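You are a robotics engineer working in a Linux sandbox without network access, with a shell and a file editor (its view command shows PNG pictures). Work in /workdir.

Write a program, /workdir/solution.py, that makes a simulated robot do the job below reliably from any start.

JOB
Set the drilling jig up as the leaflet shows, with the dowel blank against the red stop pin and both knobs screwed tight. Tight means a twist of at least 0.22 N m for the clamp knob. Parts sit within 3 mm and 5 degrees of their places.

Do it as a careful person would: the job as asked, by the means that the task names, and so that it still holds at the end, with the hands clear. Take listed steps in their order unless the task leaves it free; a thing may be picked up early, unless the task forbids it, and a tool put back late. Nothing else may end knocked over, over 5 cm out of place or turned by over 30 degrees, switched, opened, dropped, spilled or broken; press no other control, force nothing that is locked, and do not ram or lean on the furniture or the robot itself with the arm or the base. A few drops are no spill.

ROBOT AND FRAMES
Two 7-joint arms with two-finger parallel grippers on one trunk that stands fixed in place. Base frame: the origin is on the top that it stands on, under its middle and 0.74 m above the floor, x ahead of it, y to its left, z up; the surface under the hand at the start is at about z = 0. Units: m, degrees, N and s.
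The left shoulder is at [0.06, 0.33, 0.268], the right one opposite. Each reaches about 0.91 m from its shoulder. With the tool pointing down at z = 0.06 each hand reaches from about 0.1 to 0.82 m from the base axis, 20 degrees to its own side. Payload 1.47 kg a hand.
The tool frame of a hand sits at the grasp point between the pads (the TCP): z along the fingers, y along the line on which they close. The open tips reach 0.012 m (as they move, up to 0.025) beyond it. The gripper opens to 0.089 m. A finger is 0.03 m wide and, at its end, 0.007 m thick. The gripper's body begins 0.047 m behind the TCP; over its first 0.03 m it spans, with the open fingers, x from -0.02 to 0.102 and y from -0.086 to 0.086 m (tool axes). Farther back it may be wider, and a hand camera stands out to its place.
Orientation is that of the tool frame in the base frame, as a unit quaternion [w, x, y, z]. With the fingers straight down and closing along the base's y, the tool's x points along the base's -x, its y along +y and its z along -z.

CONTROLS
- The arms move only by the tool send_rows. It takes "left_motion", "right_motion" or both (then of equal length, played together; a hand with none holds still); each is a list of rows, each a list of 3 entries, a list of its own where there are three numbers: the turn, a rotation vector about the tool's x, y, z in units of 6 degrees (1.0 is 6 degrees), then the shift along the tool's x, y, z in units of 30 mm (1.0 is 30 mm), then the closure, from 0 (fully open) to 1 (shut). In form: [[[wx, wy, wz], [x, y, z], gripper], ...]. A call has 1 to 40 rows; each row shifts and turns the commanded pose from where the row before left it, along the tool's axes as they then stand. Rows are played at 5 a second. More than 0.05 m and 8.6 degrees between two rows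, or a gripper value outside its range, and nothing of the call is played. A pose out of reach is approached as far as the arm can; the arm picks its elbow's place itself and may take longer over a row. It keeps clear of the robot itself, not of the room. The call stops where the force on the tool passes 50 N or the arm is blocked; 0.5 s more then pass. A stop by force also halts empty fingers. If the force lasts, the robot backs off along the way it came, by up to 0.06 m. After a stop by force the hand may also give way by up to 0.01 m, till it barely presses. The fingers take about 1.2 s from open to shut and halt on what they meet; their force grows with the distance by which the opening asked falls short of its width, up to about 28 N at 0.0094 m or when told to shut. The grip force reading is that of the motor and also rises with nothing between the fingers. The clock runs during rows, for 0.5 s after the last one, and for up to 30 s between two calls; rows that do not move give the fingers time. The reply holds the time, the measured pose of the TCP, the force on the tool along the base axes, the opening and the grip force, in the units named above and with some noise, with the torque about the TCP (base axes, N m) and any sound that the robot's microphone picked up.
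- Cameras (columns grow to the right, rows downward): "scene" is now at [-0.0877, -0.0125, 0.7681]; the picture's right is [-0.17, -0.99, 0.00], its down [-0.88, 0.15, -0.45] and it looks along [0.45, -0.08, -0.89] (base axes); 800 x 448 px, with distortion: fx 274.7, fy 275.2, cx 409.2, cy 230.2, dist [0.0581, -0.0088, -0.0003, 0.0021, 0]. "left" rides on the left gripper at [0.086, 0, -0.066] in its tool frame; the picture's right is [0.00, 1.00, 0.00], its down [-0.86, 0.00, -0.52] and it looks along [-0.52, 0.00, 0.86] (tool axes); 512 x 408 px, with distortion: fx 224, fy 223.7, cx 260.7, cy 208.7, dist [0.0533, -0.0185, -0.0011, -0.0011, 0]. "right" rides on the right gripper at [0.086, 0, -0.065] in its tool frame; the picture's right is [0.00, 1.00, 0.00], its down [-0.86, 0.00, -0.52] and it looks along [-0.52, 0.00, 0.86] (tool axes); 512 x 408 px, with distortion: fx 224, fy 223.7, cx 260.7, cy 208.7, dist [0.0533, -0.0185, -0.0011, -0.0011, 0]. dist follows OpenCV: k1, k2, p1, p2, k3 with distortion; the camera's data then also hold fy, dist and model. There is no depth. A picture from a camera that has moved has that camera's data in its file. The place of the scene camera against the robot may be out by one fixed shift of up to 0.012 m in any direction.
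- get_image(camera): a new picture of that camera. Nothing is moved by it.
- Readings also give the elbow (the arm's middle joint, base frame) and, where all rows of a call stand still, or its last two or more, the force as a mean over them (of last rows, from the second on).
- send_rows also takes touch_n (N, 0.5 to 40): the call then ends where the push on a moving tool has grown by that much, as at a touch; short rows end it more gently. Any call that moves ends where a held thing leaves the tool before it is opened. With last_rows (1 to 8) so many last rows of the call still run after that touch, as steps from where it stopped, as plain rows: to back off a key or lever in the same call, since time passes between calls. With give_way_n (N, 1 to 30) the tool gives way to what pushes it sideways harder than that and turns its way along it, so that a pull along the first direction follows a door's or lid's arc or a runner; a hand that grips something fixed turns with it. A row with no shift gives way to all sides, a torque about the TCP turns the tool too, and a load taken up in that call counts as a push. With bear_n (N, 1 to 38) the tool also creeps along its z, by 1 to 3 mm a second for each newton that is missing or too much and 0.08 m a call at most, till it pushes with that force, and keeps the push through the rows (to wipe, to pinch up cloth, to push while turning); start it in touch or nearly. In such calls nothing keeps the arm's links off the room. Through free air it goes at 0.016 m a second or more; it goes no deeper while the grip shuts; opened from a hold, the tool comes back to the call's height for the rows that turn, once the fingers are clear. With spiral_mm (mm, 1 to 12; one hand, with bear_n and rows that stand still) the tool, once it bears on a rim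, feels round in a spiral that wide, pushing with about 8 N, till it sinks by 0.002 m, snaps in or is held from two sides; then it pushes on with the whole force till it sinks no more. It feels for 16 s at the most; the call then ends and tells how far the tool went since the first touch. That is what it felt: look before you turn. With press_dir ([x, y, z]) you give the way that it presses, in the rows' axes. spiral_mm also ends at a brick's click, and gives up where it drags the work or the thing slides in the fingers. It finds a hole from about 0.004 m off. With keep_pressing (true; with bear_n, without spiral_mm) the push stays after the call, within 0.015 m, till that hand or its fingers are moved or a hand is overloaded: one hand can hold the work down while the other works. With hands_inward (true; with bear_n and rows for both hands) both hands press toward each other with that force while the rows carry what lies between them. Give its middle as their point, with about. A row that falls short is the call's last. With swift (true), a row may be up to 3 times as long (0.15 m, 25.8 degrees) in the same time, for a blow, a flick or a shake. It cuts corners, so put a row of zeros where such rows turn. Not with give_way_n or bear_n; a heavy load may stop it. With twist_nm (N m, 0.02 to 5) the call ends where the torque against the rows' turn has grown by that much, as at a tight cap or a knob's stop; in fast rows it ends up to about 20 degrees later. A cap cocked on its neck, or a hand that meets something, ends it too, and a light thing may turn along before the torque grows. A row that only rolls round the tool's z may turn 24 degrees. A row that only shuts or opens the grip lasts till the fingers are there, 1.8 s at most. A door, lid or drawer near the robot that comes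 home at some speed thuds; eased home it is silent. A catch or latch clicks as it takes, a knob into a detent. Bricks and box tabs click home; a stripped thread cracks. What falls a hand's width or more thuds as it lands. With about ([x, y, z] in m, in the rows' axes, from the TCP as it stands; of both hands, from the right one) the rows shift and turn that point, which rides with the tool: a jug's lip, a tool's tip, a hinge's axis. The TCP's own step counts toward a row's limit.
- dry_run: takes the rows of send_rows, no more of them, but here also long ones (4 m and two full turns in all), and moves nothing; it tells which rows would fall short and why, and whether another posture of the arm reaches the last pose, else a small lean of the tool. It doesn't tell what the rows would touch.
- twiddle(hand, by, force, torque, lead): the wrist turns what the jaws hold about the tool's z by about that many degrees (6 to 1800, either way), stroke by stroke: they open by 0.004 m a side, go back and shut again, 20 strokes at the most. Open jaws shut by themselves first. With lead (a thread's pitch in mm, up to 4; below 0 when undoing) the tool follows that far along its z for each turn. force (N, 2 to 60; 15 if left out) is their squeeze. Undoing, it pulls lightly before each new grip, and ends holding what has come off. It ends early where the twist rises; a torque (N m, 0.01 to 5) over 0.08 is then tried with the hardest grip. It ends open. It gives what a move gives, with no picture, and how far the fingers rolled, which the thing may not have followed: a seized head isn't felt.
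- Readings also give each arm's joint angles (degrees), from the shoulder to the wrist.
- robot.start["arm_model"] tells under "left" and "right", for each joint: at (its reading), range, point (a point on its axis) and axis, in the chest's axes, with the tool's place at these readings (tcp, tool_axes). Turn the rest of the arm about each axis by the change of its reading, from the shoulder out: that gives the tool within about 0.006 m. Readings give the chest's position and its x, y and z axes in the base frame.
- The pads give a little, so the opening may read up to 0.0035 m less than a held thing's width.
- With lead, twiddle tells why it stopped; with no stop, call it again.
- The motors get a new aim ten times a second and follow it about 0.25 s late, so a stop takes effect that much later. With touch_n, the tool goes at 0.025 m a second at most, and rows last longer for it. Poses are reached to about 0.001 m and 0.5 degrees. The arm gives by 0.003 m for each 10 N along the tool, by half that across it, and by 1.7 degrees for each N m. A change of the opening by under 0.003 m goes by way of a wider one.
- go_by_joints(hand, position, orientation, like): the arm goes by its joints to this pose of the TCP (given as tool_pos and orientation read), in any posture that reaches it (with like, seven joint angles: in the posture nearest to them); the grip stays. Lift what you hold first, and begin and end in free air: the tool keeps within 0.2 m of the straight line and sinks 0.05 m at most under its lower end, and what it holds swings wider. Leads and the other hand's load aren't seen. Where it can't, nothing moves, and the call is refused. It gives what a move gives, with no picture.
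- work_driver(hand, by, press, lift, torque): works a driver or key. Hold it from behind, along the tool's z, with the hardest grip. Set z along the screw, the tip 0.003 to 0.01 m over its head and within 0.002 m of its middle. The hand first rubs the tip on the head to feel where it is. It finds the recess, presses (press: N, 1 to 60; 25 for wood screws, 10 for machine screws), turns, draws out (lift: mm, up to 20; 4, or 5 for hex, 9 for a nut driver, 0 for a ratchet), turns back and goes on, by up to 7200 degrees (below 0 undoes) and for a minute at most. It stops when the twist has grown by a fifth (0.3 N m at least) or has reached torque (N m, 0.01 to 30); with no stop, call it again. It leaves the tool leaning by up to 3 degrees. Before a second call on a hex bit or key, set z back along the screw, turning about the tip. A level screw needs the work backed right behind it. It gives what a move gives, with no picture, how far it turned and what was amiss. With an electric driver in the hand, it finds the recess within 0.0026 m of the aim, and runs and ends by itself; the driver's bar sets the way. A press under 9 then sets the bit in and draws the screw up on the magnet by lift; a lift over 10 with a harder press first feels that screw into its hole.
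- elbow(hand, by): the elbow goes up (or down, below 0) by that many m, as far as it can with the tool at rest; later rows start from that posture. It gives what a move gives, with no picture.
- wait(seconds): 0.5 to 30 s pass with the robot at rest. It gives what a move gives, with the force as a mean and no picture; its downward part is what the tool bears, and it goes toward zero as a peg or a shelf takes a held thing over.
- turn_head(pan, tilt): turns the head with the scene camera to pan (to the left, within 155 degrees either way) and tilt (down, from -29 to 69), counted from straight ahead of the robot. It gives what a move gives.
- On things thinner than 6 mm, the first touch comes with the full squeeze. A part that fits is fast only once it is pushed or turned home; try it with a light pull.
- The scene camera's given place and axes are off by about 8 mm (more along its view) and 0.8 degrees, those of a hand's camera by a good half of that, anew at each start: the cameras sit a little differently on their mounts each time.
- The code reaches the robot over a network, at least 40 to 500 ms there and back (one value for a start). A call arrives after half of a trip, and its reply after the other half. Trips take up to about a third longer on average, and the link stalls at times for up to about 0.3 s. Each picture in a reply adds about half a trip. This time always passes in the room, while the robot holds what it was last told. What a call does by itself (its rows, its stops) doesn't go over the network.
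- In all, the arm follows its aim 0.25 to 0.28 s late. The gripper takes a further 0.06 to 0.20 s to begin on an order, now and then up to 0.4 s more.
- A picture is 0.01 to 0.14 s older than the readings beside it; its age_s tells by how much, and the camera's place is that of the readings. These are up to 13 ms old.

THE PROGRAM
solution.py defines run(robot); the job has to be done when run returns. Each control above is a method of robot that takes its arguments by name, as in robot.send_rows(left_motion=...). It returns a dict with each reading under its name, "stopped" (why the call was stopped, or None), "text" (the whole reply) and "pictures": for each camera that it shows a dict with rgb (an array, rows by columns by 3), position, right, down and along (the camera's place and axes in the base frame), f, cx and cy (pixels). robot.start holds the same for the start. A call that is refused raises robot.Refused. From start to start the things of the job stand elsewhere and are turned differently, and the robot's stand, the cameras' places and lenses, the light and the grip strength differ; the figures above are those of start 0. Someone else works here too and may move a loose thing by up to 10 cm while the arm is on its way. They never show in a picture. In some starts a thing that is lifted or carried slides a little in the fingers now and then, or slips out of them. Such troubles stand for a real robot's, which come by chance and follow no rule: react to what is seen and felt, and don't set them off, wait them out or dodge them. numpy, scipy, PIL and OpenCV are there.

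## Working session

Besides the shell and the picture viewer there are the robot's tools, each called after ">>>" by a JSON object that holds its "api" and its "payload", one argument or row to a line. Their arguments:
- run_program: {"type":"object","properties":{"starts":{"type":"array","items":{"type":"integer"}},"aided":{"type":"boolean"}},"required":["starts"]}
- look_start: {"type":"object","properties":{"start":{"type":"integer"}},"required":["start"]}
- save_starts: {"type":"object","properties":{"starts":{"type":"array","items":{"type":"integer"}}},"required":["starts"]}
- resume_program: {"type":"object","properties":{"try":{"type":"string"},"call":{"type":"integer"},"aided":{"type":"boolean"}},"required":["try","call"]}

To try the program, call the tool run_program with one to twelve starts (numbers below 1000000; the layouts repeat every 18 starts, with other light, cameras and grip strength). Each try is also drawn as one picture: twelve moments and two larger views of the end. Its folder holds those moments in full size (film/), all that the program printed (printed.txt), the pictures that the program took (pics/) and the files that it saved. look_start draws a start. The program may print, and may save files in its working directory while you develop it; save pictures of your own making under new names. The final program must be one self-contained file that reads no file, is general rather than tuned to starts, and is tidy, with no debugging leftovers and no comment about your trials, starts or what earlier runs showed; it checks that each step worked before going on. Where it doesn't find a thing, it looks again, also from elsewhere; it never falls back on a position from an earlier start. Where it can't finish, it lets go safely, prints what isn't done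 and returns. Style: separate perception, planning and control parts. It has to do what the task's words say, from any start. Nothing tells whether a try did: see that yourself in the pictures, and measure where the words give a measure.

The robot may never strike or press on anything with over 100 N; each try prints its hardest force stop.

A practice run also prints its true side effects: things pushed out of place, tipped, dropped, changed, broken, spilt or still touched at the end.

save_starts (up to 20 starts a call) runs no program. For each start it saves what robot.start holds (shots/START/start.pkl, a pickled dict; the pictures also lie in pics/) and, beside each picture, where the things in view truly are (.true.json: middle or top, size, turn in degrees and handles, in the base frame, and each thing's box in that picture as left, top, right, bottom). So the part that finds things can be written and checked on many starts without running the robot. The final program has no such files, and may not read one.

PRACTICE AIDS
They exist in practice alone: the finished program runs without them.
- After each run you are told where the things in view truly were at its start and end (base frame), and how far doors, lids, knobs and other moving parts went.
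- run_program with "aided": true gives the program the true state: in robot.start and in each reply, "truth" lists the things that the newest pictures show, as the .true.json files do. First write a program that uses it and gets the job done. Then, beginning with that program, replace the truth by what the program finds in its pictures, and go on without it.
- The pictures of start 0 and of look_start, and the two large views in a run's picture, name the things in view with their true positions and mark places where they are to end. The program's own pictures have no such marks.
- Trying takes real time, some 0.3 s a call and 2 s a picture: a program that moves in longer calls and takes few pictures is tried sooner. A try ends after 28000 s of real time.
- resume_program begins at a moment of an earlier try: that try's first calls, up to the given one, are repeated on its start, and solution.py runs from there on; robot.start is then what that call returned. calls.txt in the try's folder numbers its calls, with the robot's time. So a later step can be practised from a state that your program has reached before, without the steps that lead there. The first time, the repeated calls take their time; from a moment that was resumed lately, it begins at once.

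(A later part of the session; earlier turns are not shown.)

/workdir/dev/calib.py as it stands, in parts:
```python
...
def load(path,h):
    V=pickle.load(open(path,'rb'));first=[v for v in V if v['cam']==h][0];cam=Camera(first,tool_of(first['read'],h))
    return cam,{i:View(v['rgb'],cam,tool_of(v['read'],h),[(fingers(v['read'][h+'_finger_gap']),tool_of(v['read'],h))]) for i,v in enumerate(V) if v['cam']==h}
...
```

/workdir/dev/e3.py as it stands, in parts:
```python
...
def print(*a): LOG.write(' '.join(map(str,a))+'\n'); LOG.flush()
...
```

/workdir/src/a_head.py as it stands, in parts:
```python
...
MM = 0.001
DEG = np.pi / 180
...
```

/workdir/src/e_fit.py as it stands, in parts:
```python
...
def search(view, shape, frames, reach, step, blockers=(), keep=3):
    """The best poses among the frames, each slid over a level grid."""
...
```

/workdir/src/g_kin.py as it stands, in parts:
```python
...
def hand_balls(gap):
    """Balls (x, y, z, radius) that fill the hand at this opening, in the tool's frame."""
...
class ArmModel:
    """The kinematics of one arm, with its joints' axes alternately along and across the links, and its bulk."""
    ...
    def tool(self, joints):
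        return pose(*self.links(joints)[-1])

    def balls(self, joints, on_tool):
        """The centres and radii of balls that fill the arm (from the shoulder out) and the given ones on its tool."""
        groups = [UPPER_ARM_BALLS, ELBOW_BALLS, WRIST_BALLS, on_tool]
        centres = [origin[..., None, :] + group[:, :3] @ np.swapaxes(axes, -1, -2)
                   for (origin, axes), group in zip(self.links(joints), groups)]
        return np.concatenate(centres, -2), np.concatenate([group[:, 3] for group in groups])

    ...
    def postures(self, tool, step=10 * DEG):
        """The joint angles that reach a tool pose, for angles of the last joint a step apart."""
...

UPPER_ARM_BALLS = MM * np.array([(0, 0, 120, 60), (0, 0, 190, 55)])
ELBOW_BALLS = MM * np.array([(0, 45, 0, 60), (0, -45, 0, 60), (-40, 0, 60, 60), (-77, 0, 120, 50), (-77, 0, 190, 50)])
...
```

View /workdir/tmp/a.png

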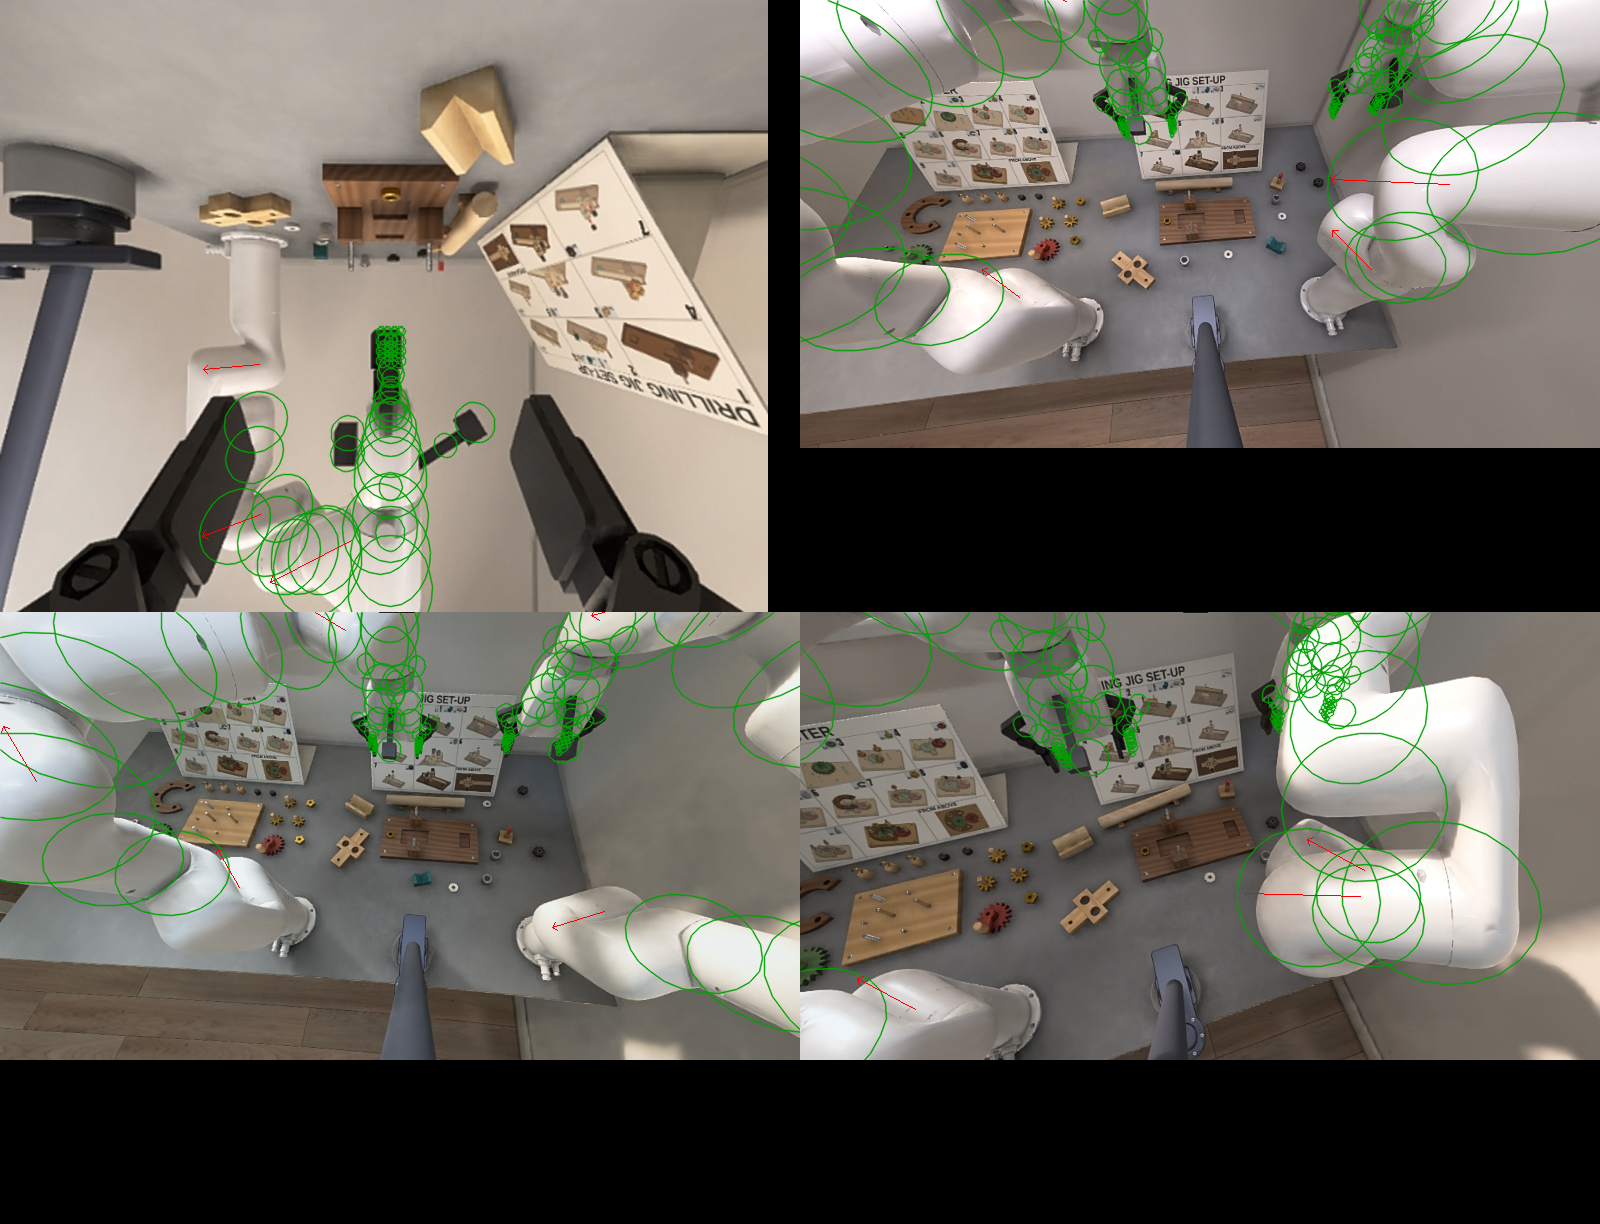

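View /workdir/tmp/b.png

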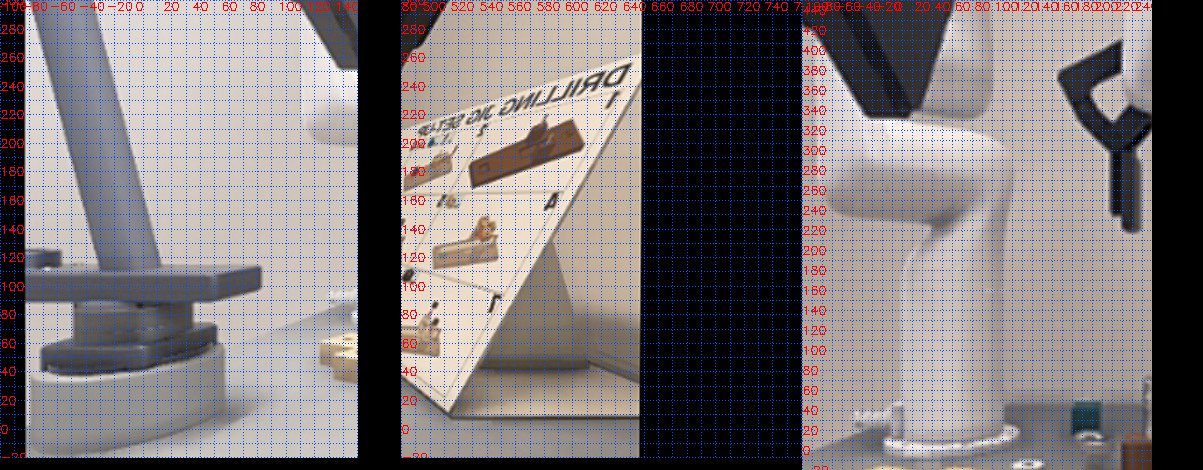

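```bash
cd /workdir; python3 - <<'EOF'
s=open('src/g_kin.py').read()
i=s.index('UPPER_ARM_BALLS = MM')
s=s[:i]+'''UPPER_ARM_BALLS = MM * np.array([(0, 0, 0, 52), (0, 75, 0, 55), (0, 70, 60, 52), (0, 25, 115, 52), (0, 0, 180, 48),
                                 (0, 0, 235, 48)])
ELBOW_BALLS = MM * np.array([(0, 40, 0, 52), (0, -10, 0, 52), (0, -68, 0, 48), (-40, -68, 40, 45), (-77, -62, 80, 45),
                             (-77, -10, 90, 48), (-77, 0, 150, 46), (-77, 0, 205, 45)])
WRIST_BALLS = MM * np.array([(0, 0, -90, 45), (0, 45, -55, 42), (0, 62, 0, 44), (0, 0, 0, 45)])

'''
open('src/g_kin.py','w').write(s)
EOF
cat > dev/c3.py <<'EOF'
exec(open('dev/calib.py').read());exec(open('src/g_kin.py').read())
import re
s=pickle.load(open('shots/12/start.pkl','rb'));m=ArmModel(s['arm_model']['right'],np.array(s['chest position']))
for f in ('runs/003_start12/printed.txt','runs/004_start8/log.txt'):
  out=[]
  for l in open(f):
    k=re.search(r'J (\[.*?\])',l)
    if k and l.startswith('right') and 'outside' in l:
        C,R=m.balls(np.array(eval(k.group(1)))*DEG,hand_balls(0.089));y=C[:,1]-R;out.append((int(y.argmin()),round(float(y.min()),3)))
  print(out)
for i in range(18):
    s=pickle.load(open(f'shots/{i}/start.pkl','rb'));m=ArmModel(s['arm_model']['right'],np.array(s['chest position']))
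    q=np.array(s['right_joint angles'])*DEG
    C,R=m.balls(q,hand_balls(0.089));y=C[:,1]-R;print(i,int(y.argmin()),y.min().round(3),np.abs(m.postures(m.tool(q),1*DEG)-q).sum(1).min().round(3),end=' | ')
m=ArmModel(s['arm_model']['left'],np.array(s['chest position']));q=np.array(s['left_joint angles'])*DEG;print(np.abs(m.postures(m.tool(q),1*DEG)-q).sum(1).min())
EOF
python3 dev/c3.py
```

```text
[(5, -0.487), (6, -0.483), (6, -0.483), (6, -0.483), (6, -0.482), (6, -0.482), (6, -0.477), (6, -0.485), (6, -0.485), (6, -0.479), (6, -0.479), (6, -0.477), (6, -0.487), (6, -0.477), (6, -0.478)]
[(8, -0.59), (10, -0.593), (10, -0.593), (10, -0.593)]
0 52 -0.494 0.018 | 1 52 -0.455 0.013 | 2 52 -0.49 0.012 | 3 52 -0.561 0.006 | 4 52 -0.466 0.042 | 5 52 -0.426 0.004 | 6 8 -0.476 0.041 | 7 52 -0.523 0.008 | 8 52 -0.596 0.033 | 9 52 -0.484 0.04 | 10 52 -0.489 0.036 | 11 8 -0.477 0.013 | 12 8 -0.471 0.046 | 13 52 -0.711 0.017 | 14 8 -0.477 0.024 | 15 52 -0.462 0.012 | 16 52 -0.446 0.045 | 17 52 -0.501 0.028 | 0.05003410367493831
```

```bash
cd /workdir && ls -la . src dev tmp runs && cat src/a_head.py src/b_shape.py
```

```text
.:
total 44
drwxr-xr-x  9 agent agent 4096 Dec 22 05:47 .
drwxr-xr-x 22 root  root  4096 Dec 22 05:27 ..
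drwxr-xr-x  2 agent agent 4096 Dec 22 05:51 dev
drwxr-xr-x  2 agent agent 4096 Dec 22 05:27 pics
drwxr-xr-x  5 agent agent 4096 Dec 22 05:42 runs
drwxr-xr-x 20 agent agent 4096 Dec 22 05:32 shots
-rw-r--r--  1 agent agent 8080 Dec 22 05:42 solution.py
drwxr-xr-x  2 agent agent 4096 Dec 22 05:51 src
drwxr-xr-x  3 agent agent 4096 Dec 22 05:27 start0
drwxr-xr-x  2 agent agent 4096 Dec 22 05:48 tmp

dev:
total 56
drwxr-xr-x 2 agent agent 4096 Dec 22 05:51 .
drwxr-xr-x 9 agent agent 4096 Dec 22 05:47 ..
-rw-r--r-- 1 agent agent 1692 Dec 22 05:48 c1.py
-rw-r--r-- 1 agent agent 1306 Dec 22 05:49 c2.py
-rw-r--r-- 1 agent agent 1031 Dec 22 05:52 c3.py
-rw-r--r-- 1 agent agent 3860 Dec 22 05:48 calib.py
-rw-r--r-- 1 agent agent  700 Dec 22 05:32 e1.py
-rw-r--r-- 1 agent agent 1815 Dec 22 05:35 e2.py
-rw-r--r-- 1 agent agent 2931 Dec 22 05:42 e3.py
-rw-r--r-- 1 agent agent 1502 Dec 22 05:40 k1.py
-rw-r--r-- 1 agent agent 2739 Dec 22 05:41 kin0.py
-rw-r--r-- 1 agent agent 2410 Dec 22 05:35 lib0.py
-rw-r--r-- 1 agent agent 2977 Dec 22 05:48 shapes_p.py
-rw-r--r-- 1 agent agent 2535 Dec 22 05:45 tools.py

runs:
total 20
drwxr-xr-x 5 agent agent 4096 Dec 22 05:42 .
drwxr-xr-x 9 agent agent 4096 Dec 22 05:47 ..
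drwxr-xr-x 4 agent agent 4096 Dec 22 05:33 002_start0
drwxr-xr-x 4 agent agent 4096 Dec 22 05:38 003_start12
drwxr-xr-x 4 agent agent 4096 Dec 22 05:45 004_start8

src:
total 36
drwxr-xr-x 2 agent agent 4096 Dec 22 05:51 .
drwxr-xr-x 9 agent agent 4096 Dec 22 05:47 ..
-rw-r--r-- 1 agent agent 3055 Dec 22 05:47 a_head.py
-rw-r--r-- 1 agent agent 4046 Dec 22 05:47 b_shape.py
-rw-r--r-- 1 agent agent 5571 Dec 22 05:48 d_view.py
-rw-r--r-- 1 agent agent 3566 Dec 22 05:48 e_fit.py
-rw-r--r-- 1 agent agent 6383 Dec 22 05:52 g_kin.py

tmp:
total 10916
drwxr-xr-x 2 agent agent    4096 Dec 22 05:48 .
drwxr-xr-x 9 agent agent    4096 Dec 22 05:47 ..
-rw-r--r-- 1 agent agent 2142167 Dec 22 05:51 a.png
-rw-r--r-- 1 agent agent  627482 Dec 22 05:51 b.png
-rw-r--r-- 1 agent agent    1741 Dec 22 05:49 c1.pkl
-rw-r--r-- 1 agent agent 2811350 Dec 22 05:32 scenes0.png
-rw-r--r-- 1 agent agent 2783405 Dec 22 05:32 scenes1.png
-rw-r--r-- 1 agent agent 2784927 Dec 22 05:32 scenes2.png
-rw-r--r-- 1 agent agent    5874 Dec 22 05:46 t.py
"""Sets the drilling jig up as its leaflet shows and screws both clamp knobs tight.

Geometry:    frames, and the shapes of the kit's parts.
Perception:  finds the jig, the loose parts and the room in the hands' pictures, by fitting the shapes' edges.
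Planning:    arm postures, grasps and paths that keep clear of the room.
Control:     guarded moves of one hand.
The job:     the leaflet's steps, each one checked before the next begins.

Units are metres, radians and newtons. A pose is a 4 x 4 matrix in the robot's base frame unless stated.
"""
import itertools
from dataclasses import dataclass, field

import cv2
import numpy as np
from scipy import ndimage
from scipy.spatial.transform import Rotation

MM = 0.001
DEG = np.pi / 180
UP = np.array([0.0, 0.0, 1.0])


# ======================================================================================================================
# Geometry
# ======================================================================================================================

def wrap(angle, period=2 * np.pi):
    return (angle + period / 2) % period - period / 2


def rot_y(angle):
    c, s = np.cos(angle), np.sin(angle)
    o = np.zeros_like(c)
    return np.stack([c, o, s, o, o + 1, o, -s, o, c], -1).reshape(np.shape(angle) + (3, 3))


def rot_z(angle):
    c, s = np.cos(angle), np.sin(angle)
    o = np.zeros_like(c)
    return np.stack([c, -s, o, s, c, o, o, o, o + 1], -1).reshape(np.shape(angle) + (3, 3))


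def pose(position=(0, 0, 0), rotation=None):
    result = np.eye(4)
    result[:3, 3] = position
    if rotation is not None:
        result[:3, :3] = rotation
    return result


def upright(x=0.0, y=0.0, z=0.0, yaw=0.0):
    return pose((x, y, z), rot_z(yaw))


def hanging(position, yaw):
    """The tool with its fingers straight down and its x axis (the camera's side) heading along yaw."""
    return pose(position, rot_z(yaw) @ np.diag([1.0, -1.0, -1.0]))


def nudge(values):
    """The pose for a shift and a rotation vector."""
    return pose(values[:3], Rotation.from_rotvec(values[3:]).as_matrix())


def inverse(frame):
    return pose(-frame[:3, :3].T @ frame[:3, 3], frame[:3, :3].T)


def shifted(frame, shift):
    return pose(frame[:3, 3] + shift, frame[:3, :3])


def carry(frame, points):
    return np.asarray(points) @ frame[:3, :3].T + frame[:3, 3]


def yaw_of(frame):
    return np.arctan2(frame[1, 0], frame[0, 0])


def tilt_of(frame):
    return np.arccos(np.clip(frame[2, 2], -1, 1))


def separation(first, second):
    """The distance and the angle between two poses."""
    return (np.linalg.norm(first[:3, 3] - second[:3, 3]),
            Rotation.from_matrix(first[:3, :3].T @ second[:3, :3]).magnitude())


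def circle(radius, count):
    angles = np.arange(count) * 2 * np.pi / count
    return np.reshape(radius, (-1, 1)) * np.c_[np.cos(angles), np.sin(angles)]


def rectangle(x0, x1, y0, y1):
    return np.array([[x0, y0], [x1, y0], [x1, y1], [x0, y1]], float)


def at_height(outline, z):
    return np.c_[outline, np.full(len(outline), z)]


class Shape:
    """A rigid thing as the edges that show in a picture and the convex solids that hide them. Built in millimetres."""

    def __init__(self, spacing=3.0):
        self.spacing = spacing
        self.points = np.zeros((0, 3))
        self.tangents = np.zeros((0, 3))
        self.rods = []
        self.solids = []
        self.corners = np.zeros((0, 3))

    def _add(self, points, tangents):
        self.points = np.vstack([self.points, points * MM])
        self.tangents = np.vstack([self.tangents, tangents / np.linalg.norm(tangents, axis=1, keepdims=True)])

    def _along(self, start, end):
        length = np.linalg.norm(np.subtract(end, start))
        margin = min(1.5 / length, 0.4)
        share = np.linspace(margin, 1 - margin, max(2, round(length / self.spacing)))
        return start + share[:, None] * np.subtract(end, start)

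    def line(self, start, end):
        points = self._along(start, end)
        self._add(points, np.tile(np.subtract(end, start), (len(points), 1)))

    def loop(self, corners):
        for start, end in zip(corners, np.roll(corners, -1, 0)):
            self.line(start, end)

    def curve(self, points):
        self._add(points, np.roll(points, -1, 0) - np.roll(points, 1, 0))

    def ring(self, x, y, z, radius, count=28):
        self.curve(at_height(circle(radius, count) + (x, y), z))

    def solid(self, near, far):
        """The convex prism between two like polygons."""
        corners = np.vstack([near, far]) * MM
        axis = far[0] - near[0]
        normals = np.vstack([np.cross(np.roll(near, -1, 0) - near, axis), axis, -axis])
        normals /= np.linalg.norm(normals, axis=1, keepdims=True)
        anchors = np.vstack([near, far[:1], near[:1]]) * MM
        normals *= np.sign(np.sum(normals * (anchors - corners.mean(0)), 1))[:, None]
        self.solids.append((normals, np.sum(normals * anchors, 1)))
        self.corners = np.vstack([self.corners, corners])

    def block(self, outline, z0, z1):
        self.solid(at_height(outline, z0), at_height(outline, z1))

    def prism(self, near, far):
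        """The edges of the prism between two like polygons, but for those of the near one."""
        self.loop(far)
        for start, end in zip(near, far):
            self.line(start, end)

    def rod(self, start, end, radius):
        """A round bar, whose outline depends on where it is seen from."""
        axis = np.subtract(end, start) / np.linalg.norm(np.subtract(end, start))
        across = np.cross(axis, (0, 1, 0))
        section = circle(radius, 16) @ np.array([across, np.cross(axis, across)])
        self.solid(start + section, end + section)
        self.rods.append((self._along(start, end) * MM, axis, radius * MM))

    def edges(self, eye):
        """Points on the edges and outlines that face the eye, and their directions."""
        points, tangents = [self.points], [self.tangents]
        for centres, axis, radius in self.rods:
            toward = eye - centres[0] - axis * ((eye - centres[0]) @ axis)
            reach = max(np.linalg.norm(toward), 1.01 * radius)
            for side in (1, -1):
                sideways = side * np.sqrt(reach ** 2 - radius ** 2) * np.cross(axis, toward)
                points.append(centres + radius * (radius * toward + sideways) / reach ** 2)
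                tangents.append(np.tile(axis, (len(centres), 1)))
        points, tangents = np.vstack(points), np.vstack(tangents)
        seen = ~self.hides(points, eye, -0.2 * MM)
        return points[seen], tangents[seen]

    def hides(self, points, eye, growth):
        """Which points lie in or behind the solids, grown by a margin."""
        hidden = np.zeros(len(points), bool)
        for normals, offsets in self.solids:
            closing = (eye - points) @ normals.T
            closing[np.abs(closing) < 1e-12] = 1e-12
            share = (offsets + growth - points @ normals.T) / closing
            hidden |= np.where(closing < 0, share, 0).max(1) < np.where(closing > 0, share, 1).min(1)
        return hidden
```

```bash
cd /workdir && cat src/d_view.py src/e_fit.py src/g_kin.py
```

```text
# ======================================================================================================================
# Perception
# ======================================================================================================================

class Camera:
    """A lens, and where it sits on its tool."""

    def __init__(self, picture, tool):
        self.focal = np.array([picture["f"], picture.get("fy", picture["f"])])
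        self.centre = np.array([picture["cx"], picture["cy"]])
        self.distortion = np.array(picture.get("dist", np.zeros(5)), float)
        axes = np.c_[picture["right"], picture["down"], picture["along"]]
        self.mount = inverse(tool) @ pose(picture["position"], Rotation.from_matrix(axes).as_matrix())

    def project(self, points):
        """The pixels of points in the camera's frame; those behind it land far outside the picture."""
        flat = points[..., :2] / np.maximum(points[..., 2:], 1e-4)
        x, y = flat[..., 0], flat[..., 1]
        k1, k2, p1, p2, k3 = self.distortion
        r2 = np.minimum(x * x + y * y, 3.5)
        gain = 1 + r2 * (k1 + r2 * (k2 + r2 * k3))
        bent = np.stack([x * gain + 2 * p1 * x * y + p2 * (r2 + 2 * x * x),
                         y * gain + p1 * (r2 + 2 * y * y) + 2 * p2 * x * y], -1)
        return np.where(points[..., 2:] > 1e-4, np.clip(bent * self.focal + self.centre, -9e3, 9e3), -9e3)


class View:
    """One picture, with the pose of the tool that took it and the shapes that may block its sight."""

    def __init__(self, rgb, camera, tool, blockers=()):
        self.rgb = np.asarray(rgb, np.float32)
        self.smooth = cv2.GaussianBlur(self.rgb, (0, 0), 0.7)
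        self.camera, self.tool, self.blockers = camera, tool, list(blockers)
        self._slopes = {}

    @property
    def eye(self):
        return self.tool @ self.camera.mount

    def pixels(self, points):
        return self.camera.project(carry(inverse(self.eye), points))

    def shows(self, points, blockers=()):
        """Which points are inside the picture and not blocked."""
        pixels = self.pixels(points)
        seen = np.all((pixels > 3) & (pixels < np.array(self.rgb.shape[1::-1]) - 4), 1)
        for shape, frame in [*self.blockers, *blockers]:
            back = inverse(frame)
            seen[seen] = ~shape.hides(carry(back, points[seen]), carry(back, self.eye[:3, 3]), 1 * MM)
        return seen

    def edges(self, shape, frame, blockers=()):
        """The shape's edge points in sight (in its own frame), their pixels and the edges' normals in the picture."""
        points, tangents = shape.edges(carry(inverse(frame), self.eye[:3, 3]))
        seen = self.shows(carry(frame, points), blockers)
        points, tangents = points[seen], tangents[seen]
        pixels = self.pixels(carry(frame, points))
        steps = self.pixels(carry(frame, points + 0.1 * MM * tangents)) - pixels
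        normals = steps[:, ::-1] * (1, -1) / (np.linalg.norm(steps, axis=1, keepdims=True) + 1e-12)
        return points, pixels, normals

    def edginess(self, pixels, normals, blur):
        """How clearly the picture has an edge with these normals at these pixels (-1 to 1)."""
        if blur not in self._slopes:
            soft = cv2.GaussianBlur(self.rgb, (0, 0), blur)
            gx, gy = (cv2.Sobel(soft, -1, *order, scale=max(blur, 1) / 8) for order in ((1, 0), (0, 1)))
            xx, xy, yy = (gx * gx).sum(2), (gx * gy).sum(2), (gy * gy).sum(2)
            self._slopes[blur] = np.dstack([xx - yy, 2 * xy]) / (xx + yy + EDGE_CONTRAST ** 2)[..., None]
        slopes = sample(self._slopes[blur], pixels, cv2.INTER_LINEAR)
        nx, ny = normals[..., 0], normals[..., 1]
        return slopes[..., 0] * (nx * nx - ny * ny) + slopes[..., 1] * 2 * nx * ny

    def contrast(self, pixels, normals):
        """The change of colour per pixel along the normals."""
        first, second = sample(self.smooth, pixels - 0.6 * normals), sample(self.smooth, pixels + 0.6 * normals)
        return np.linalg.norm(second - first, axis=-1) / 1.2

    def nearest_edges(self, pixels, normals, reach):
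        """How far along each normal the picture's best edge within reach lies, and how distinct it is (0 to 1)."""
        step = 0.25 if reach < 5 else 0.5
        offsets = np.arange(-reach - step, reach + 1.5 * step, step)
        spots = pixels[:, None] + offsets[:, None] * normals[:, None]
        profile = self.contrast(spots, normals[:, None])
        inner = profile[:, 1:-1]
        peaks = (inner >= profile[:, :-2]) & (inner > profile[:, 2:])
        merit = np.sqrt(inner) * peaks * np.exp(-(offsets[1:-1] / reach) ** 2)
        rows, best = np.arange(len(pixels)), merit.argmax(1) + 1
        before, top, after = profile[rows, best - 1], profile[rows, best], profile[rows, best + 1]
        fine = np.clip((after - before) / np.maximum(4 * top - 2 * before - 2 * after, 1e-6), -0.5, 0.5)
        distinct = top ** 2 / (top ** 2 + EDGE_CONTRAST ** 2) * (merit.max(1) > 0)
        return offsets[best] + step * fine, distinct


EDGE_CONTRAST = 6.0


def sample(image, pixels, interpolation=cv2.INTER_CUBIC):
    """The image's values at pixels with fractions."""
    flat = np.reshape(pixels, (-1, 2)).astype(np.float32)
    padded = np.zeros((len(flat) // 1024 + 1, 1024, 2), np.float32)
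    padded.reshape(-1, 2)[:len(flat)] = flat
    values = cv2.remap(image, padded, None, interpolation, borderMode=cv2.BORDER_REPLICATE)
    return values.reshape((-1,) + image.shape[2:])[:len(flat)].reshape(np.shape(pixels)[:-1] + image.shape[2:])


def fit_edges(sights, place, spread, reaches=(4, 3, 2, 1.5)):
    """The values, starting from zero, for which place(values, view) lays the shapes' edges on those of the pictures.

    sights holds (view, shape, blockers); spread is how far each value is expected to stray.
    """
    spread = np.asarray(spread, float)
    values = np.zeros(len(spread))
    for reach in reaches:
        matches = []
        for view, shape, blockers in sights:
            points, pixels, normals = view.edges(shape, place(values, view), blockers)
            if len(points):
                offsets, distinct = view.nearest_edges(pixels, normals, reach)
                matches.append((view, points, pixels + offsets[:, None] * normals, normals, distinct))
        if not matches:
            break

        def misses(trial):
            return np.concatenate([np.sum((view.pixels(carry(place(trial, view), points)) - found) * normals, 1)
                                   for view, points, found, normals, _ in matches])

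        miss = misses(values)
        slopes = np.stack([(misses(values + 0.01 * step) - miss) / 0.01 for step in np.diag(spread)], 1)
        trust = np.concatenate([match[4] for match in matches])
        change = np.zeros(len(spread))
        for scale in (1.0, 0.6, 0.4, 0.3, 0.3):
            weights = trust / (1 + ((miss + slopes @ change) / (scale * reach)) ** 2) ** 2
            change = -np.linalg.solve(slopes.T @ (weights[:, None] * slopes) + np.eye(len(spread)),
                                      slopes.T @ (weights * miss) + values / spread)
        values = values + change * spread
    return values


def agreement(view, shape, frame, blockers=()):
    """How well the picture shows the shape at this pose: near 0 for chance, near 1 where all its edges are there."""
    _, pixels, normals = view.edges(shape, frame, blockers)
    if len(pixels) < 10:
        return 0.0
    offsets, _ = view.nearest_edges(pixels, normals, 1.5)
    return float(np.mean(view.edginess(pixels, normals, 0.8) * np.exp(-(offsets / 1.5) ** 2)))


def search(view, shape, frames, reach, step, blockers=(), keep=3):
    """The best poses among the frames, each slid over a level grid."""
    ticks = np.arange(-round(reach / step), round(reach / step) + 1) * step
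    shifts = at_height(np.stack(np.meshgrid(ticks, ticks), -1).reshape(-1, 2), 0)
    distance = np.linalg.norm(frames[0][:3, 3] - view.eye[:3, 3])
    blur = float(np.clip(round(step * view.camera.focal[0] / distance) / 2, 1, 4))
    found = []
    for frame in frames:
        points, _, normals = view.edges(shape, frame, blockers)
        if len(points) >= 10:
            some = slice(None, None, len(points) // 160 + 1)
            pixels = view.pixels(carry(frame, points[some]) + shifts[:, None])
            scores = view.edginess(pixels, normals[some], blur).mean(1).reshape(len(ticks), -1)
            peaks = np.flatnonzero(scores == ndimage.maximum_filter(scores, 3))
            found += [(scores.flat[peak], shifted(frame, shifts[peak])) for peak in peaks]
    return [frame for _, frame in sorted(found, key=lambda item: -item[0])[:keep]]


def refine(view, shape, frame, spread, blockers=(), reaches=(4, 3, 2, 1.5)):
    """The pose near the frame that fits the picture best, and its agreement; spread has one entry for each freedom."""
    spread = np.maximum(spread, 1e-7)
    values = fit_edges([(view, shape, blockers)], lambda trial, _: frame @ nudge(trial), spread, reaches)
    best = frame @ nudge(values)
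    return best, agreement(view, shape, best, blockers)


# ======================================================================================================================
# Planning
# ======================================================================================================================

def tip_reach(gap):
    """How far the fingertips lie beyond the grasp point at this opening."""
    return np.interp(gap, [0.0, 0.012, 0.03, 0.053, 0.07, 0.089], [0.025, 0.025, 0.0243, 0.0215, 0.018, 0.012])


def hand_balls(gap):
    """Balls (x, y, z, radius) that fill the hand at this opening, in the tool's frame."""
    half, tip = gap / 2 / MM, tip_reach(gap) / MM
    side = [(x, half + 3.5, tip - 4, 4) for x in (-11, -4, 4, 11)]
    side += [(x, half + 6.5, tip - back, 7) for x in (-8, 0, 8) for back in (14, 24, 34)]
    side += [(0, half + 6, tip - 48, 14), (0, 44 + 0.68 * half, tip - 78, 13), (0, 26 + 0.84 * half, tip - 63, 11)]
    side += [(0, 33, -68, 21), (0, 25, -95, 30), (0, 16, -130, 38), (0, 42, -172, 14)]
    middle = [(0, 0, -68, 21), (-47, 0, -92, 18), (-47, 0, -114, 18), (92, 0, -80, 21), (60, 0, -105, 12),
              (0, 0, -180, 41), (0, 0, -220, 43), (0, 0, -255, 45)]
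    return np.array(side + [(x, -y, z, r) for x, y, z, r in side] + middle) * MM


class ArmModel:
    """The kinematics of one arm, with its joints' axes alternately along and across the links, and its bulk."""

    def __init__(self, model, chest):
        frame, points, axes = np.eye(4), [], []
        for axis, point, reading in zip(np.array(model["axis"]), np.array(model["point"]), model["at"]):
            points.append(carry(frame, point))
            axes.append(frame[:3, :3] @ axis)
            frame = frame @ pose(point) @ nudge(np.r_[0, 0, 0, -axis * reading * DEG]) @ pose(-point)
        in_plane = np.array([1.0, 0.0, 1.0])
        self.signs = np.sign(np.sum(axes, 1))
        self.shoulder = points[0] + chest
        self.upper_arm = (points[3] - points[0]) * in_plane
        self.forearm = (points[5] - points[3]) * in_plane
        self.hand = (carry(frame, model["tcp"]) - points[5]) * in_plane
        self.tool_axes = np.round(frame[:3, :3] @ np.transpose(model["tool_axes"]))
        self.limits = np.array(model["range"]) * DEG

    def links(self, joints):
        """The origins and axes of shoulder, elbow, wrist and tool, for one posture or many."""
        q = np.moveaxis(np.asarray(joints) * self.signs, -1, 0)
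        at_shoulder = rot_z(q[0]) @ rot_y(q[1])
        above_elbow = at_shoulder @ rot_z(q[2])
        at_elbow = above_elbow @ rot_y(q[3])
        at_wrist = at_elbow @ rot_z(q[4])
        beyond_wrist = at_wrist @ rot_y(q[5])
        elbow = self.shoulder + above_elbow @ self.upper_arm
        wrist = elbow + at_elbow @ self.forearm
        return [(self.shoulder + 0 * elbow, at_shoulder), (elbow, at_elbow), (wrist, at_wrist),
                (wrist + beyond_wrist @ self.hand, beyond_wrist @ rot_z(q[6]) @ self.tool_axes)]

    def tool(self, joints):
        return pose(*self.links(joints)[-1])

    def balls(self, joints, on_tool):
        """The centres and radii of balls that fill the arm (from the shoulder out) and the given ones on its tool."""
        groups = [UPPER_ARM_BALLS, ELBOW_BALLS, WRIST_BALLS, on_tool]
        centres = [origin[..., None, :] + group[:, :3] @ np.swapaxes(axes, -1, -2)
                   for (origin, axes), group in zip(self.links(joints), groups)]
        return np.concatenate(centres, -2), np.concatenate([group[:, 3] for group in groups])

    def margins(self, joints):
        return np.minimum(joints - self.limits[:, 0], self.limits[:, 1] - joints)

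    def postures(self, tool, step=10 * DEG):
        """The joint angles that reach a tool pose, for angles of the last joint a step apart."""
        heading = np.arctan2(*(tool[:3, 3] - self.shoulder)[1::-1])
        across = rot_z(heading)[:, 1] @ tool[:3, :3] @ self.tool_axes.T
        q7 = wrap(np.arctan2(across[0], across[1]) + np.arange(0, 2 * np.pi, step))
        beyond_wrist = tool[:3, :3] @ self.tool_axes.T @ rot_z(-q7)
        span = tool[:3, 3] - beyond_wrist @ self.hand - self.shoulder
        length = np.linalg.norm(span, axis=1)
        upper, fore = np.linalg.norm(self.upper_arm), np.linalg.norm(self.forearm)
        bend = (length ** 2 - upper ** 2 - fore ** 2) / (2 * upper * fore)
        q4 = np.arccos(np.clip(bend, -1, 1)) + np.arctan2(*self.upper_arm[::2]) - np.arctan2(*self.forearm[::2])
        folded, line = self.upper_arm + rot_y(q4) @ self.forearm, span / length[:, None]
        elbow_up = (rot_z(np.arctan2(line[:, 1], line[:, 0]))
                    @ rot_y(np.arccos(line[:, 2]) - np.arctan2(folded[:, 0], folded[:, 2])))
        # The elbow swings round the line from shoulder to wrist until the forearm is square to the sixth axis.
        forearm, sixth = (elbow_up @ rot_y(q4))[..., 2], beyond_wrist[..., 1]
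        fixed = np.sum(forearm * line, 1) * np.sum(line * sixth, 1)
        cosine, sine = np.sum(forearm * sixth, 1) - fixed, np.sum(np.cross(line, forearm) * sixth, 1)
        swing = -fixed / (np.hypot(cosine, sine) + 1e-12)
        solvable = (np.abs(bend) < 1) & (np.abs(swing) < 1)
        found = []
        for side, lean in itertools.product((1, -1), repeat=2):
            angle = np.arctan2(sine, cosine) + side * np.arccos(np.clip(swing, -1, 1))
            a = Rotation.from_rotvec(line * angle[:, None]).as_matrix() @ elbow_up
            b = np.swapaxes(a @ rot_y(q4), 1, 2) @ beyond_wrist
            joints = self.signs * np.c_[
                np.arctan2(lean * a[:, 1, 2], lean * a[:, 0, 2]), lean * np.arccos(np.clip(a[:, 2, 2], -1, 1)),
                np.arctan2(lean * a[:, 2, 1], -lean * a[:, 2, 0]), q4,
                np.arctan2(-b[:, 0, 1], b[:, 1, 1]), np.arctan2(-b[:, 2, 0], b[:, 2, 2]), q7]
            found.append(joints[solvable & np.all(self.margins(joints) > 0, 1)])
        return np.vstack(found)


UPPER_ARM_BALLS = MM * np.array([(0, 0, 0, 52), (0, 75, 0, 55), (0, 70, 60, 52), (0, 25, 115, 52), (0, 0, 180, 48),
                                 (0, 0, 235, 48)])
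ELBOW_BALLS = MM * np.array([(0, 40, 0, 52), (0, -10, 0, 52), (0, -68, 0, 48), (-40, -68, 40, 45), (-77, -62, 80, 45),
                             (-77, -10, 90, 48), (-77, 0, 150, 46), (-77, 0, 205, 45)])
WRIST_BALLS = MM * np.array([(0, 0, -90, 45), (0, 45, -55, 42), (0, 62, 0, 44), (0, 0, 0, 45)])
```

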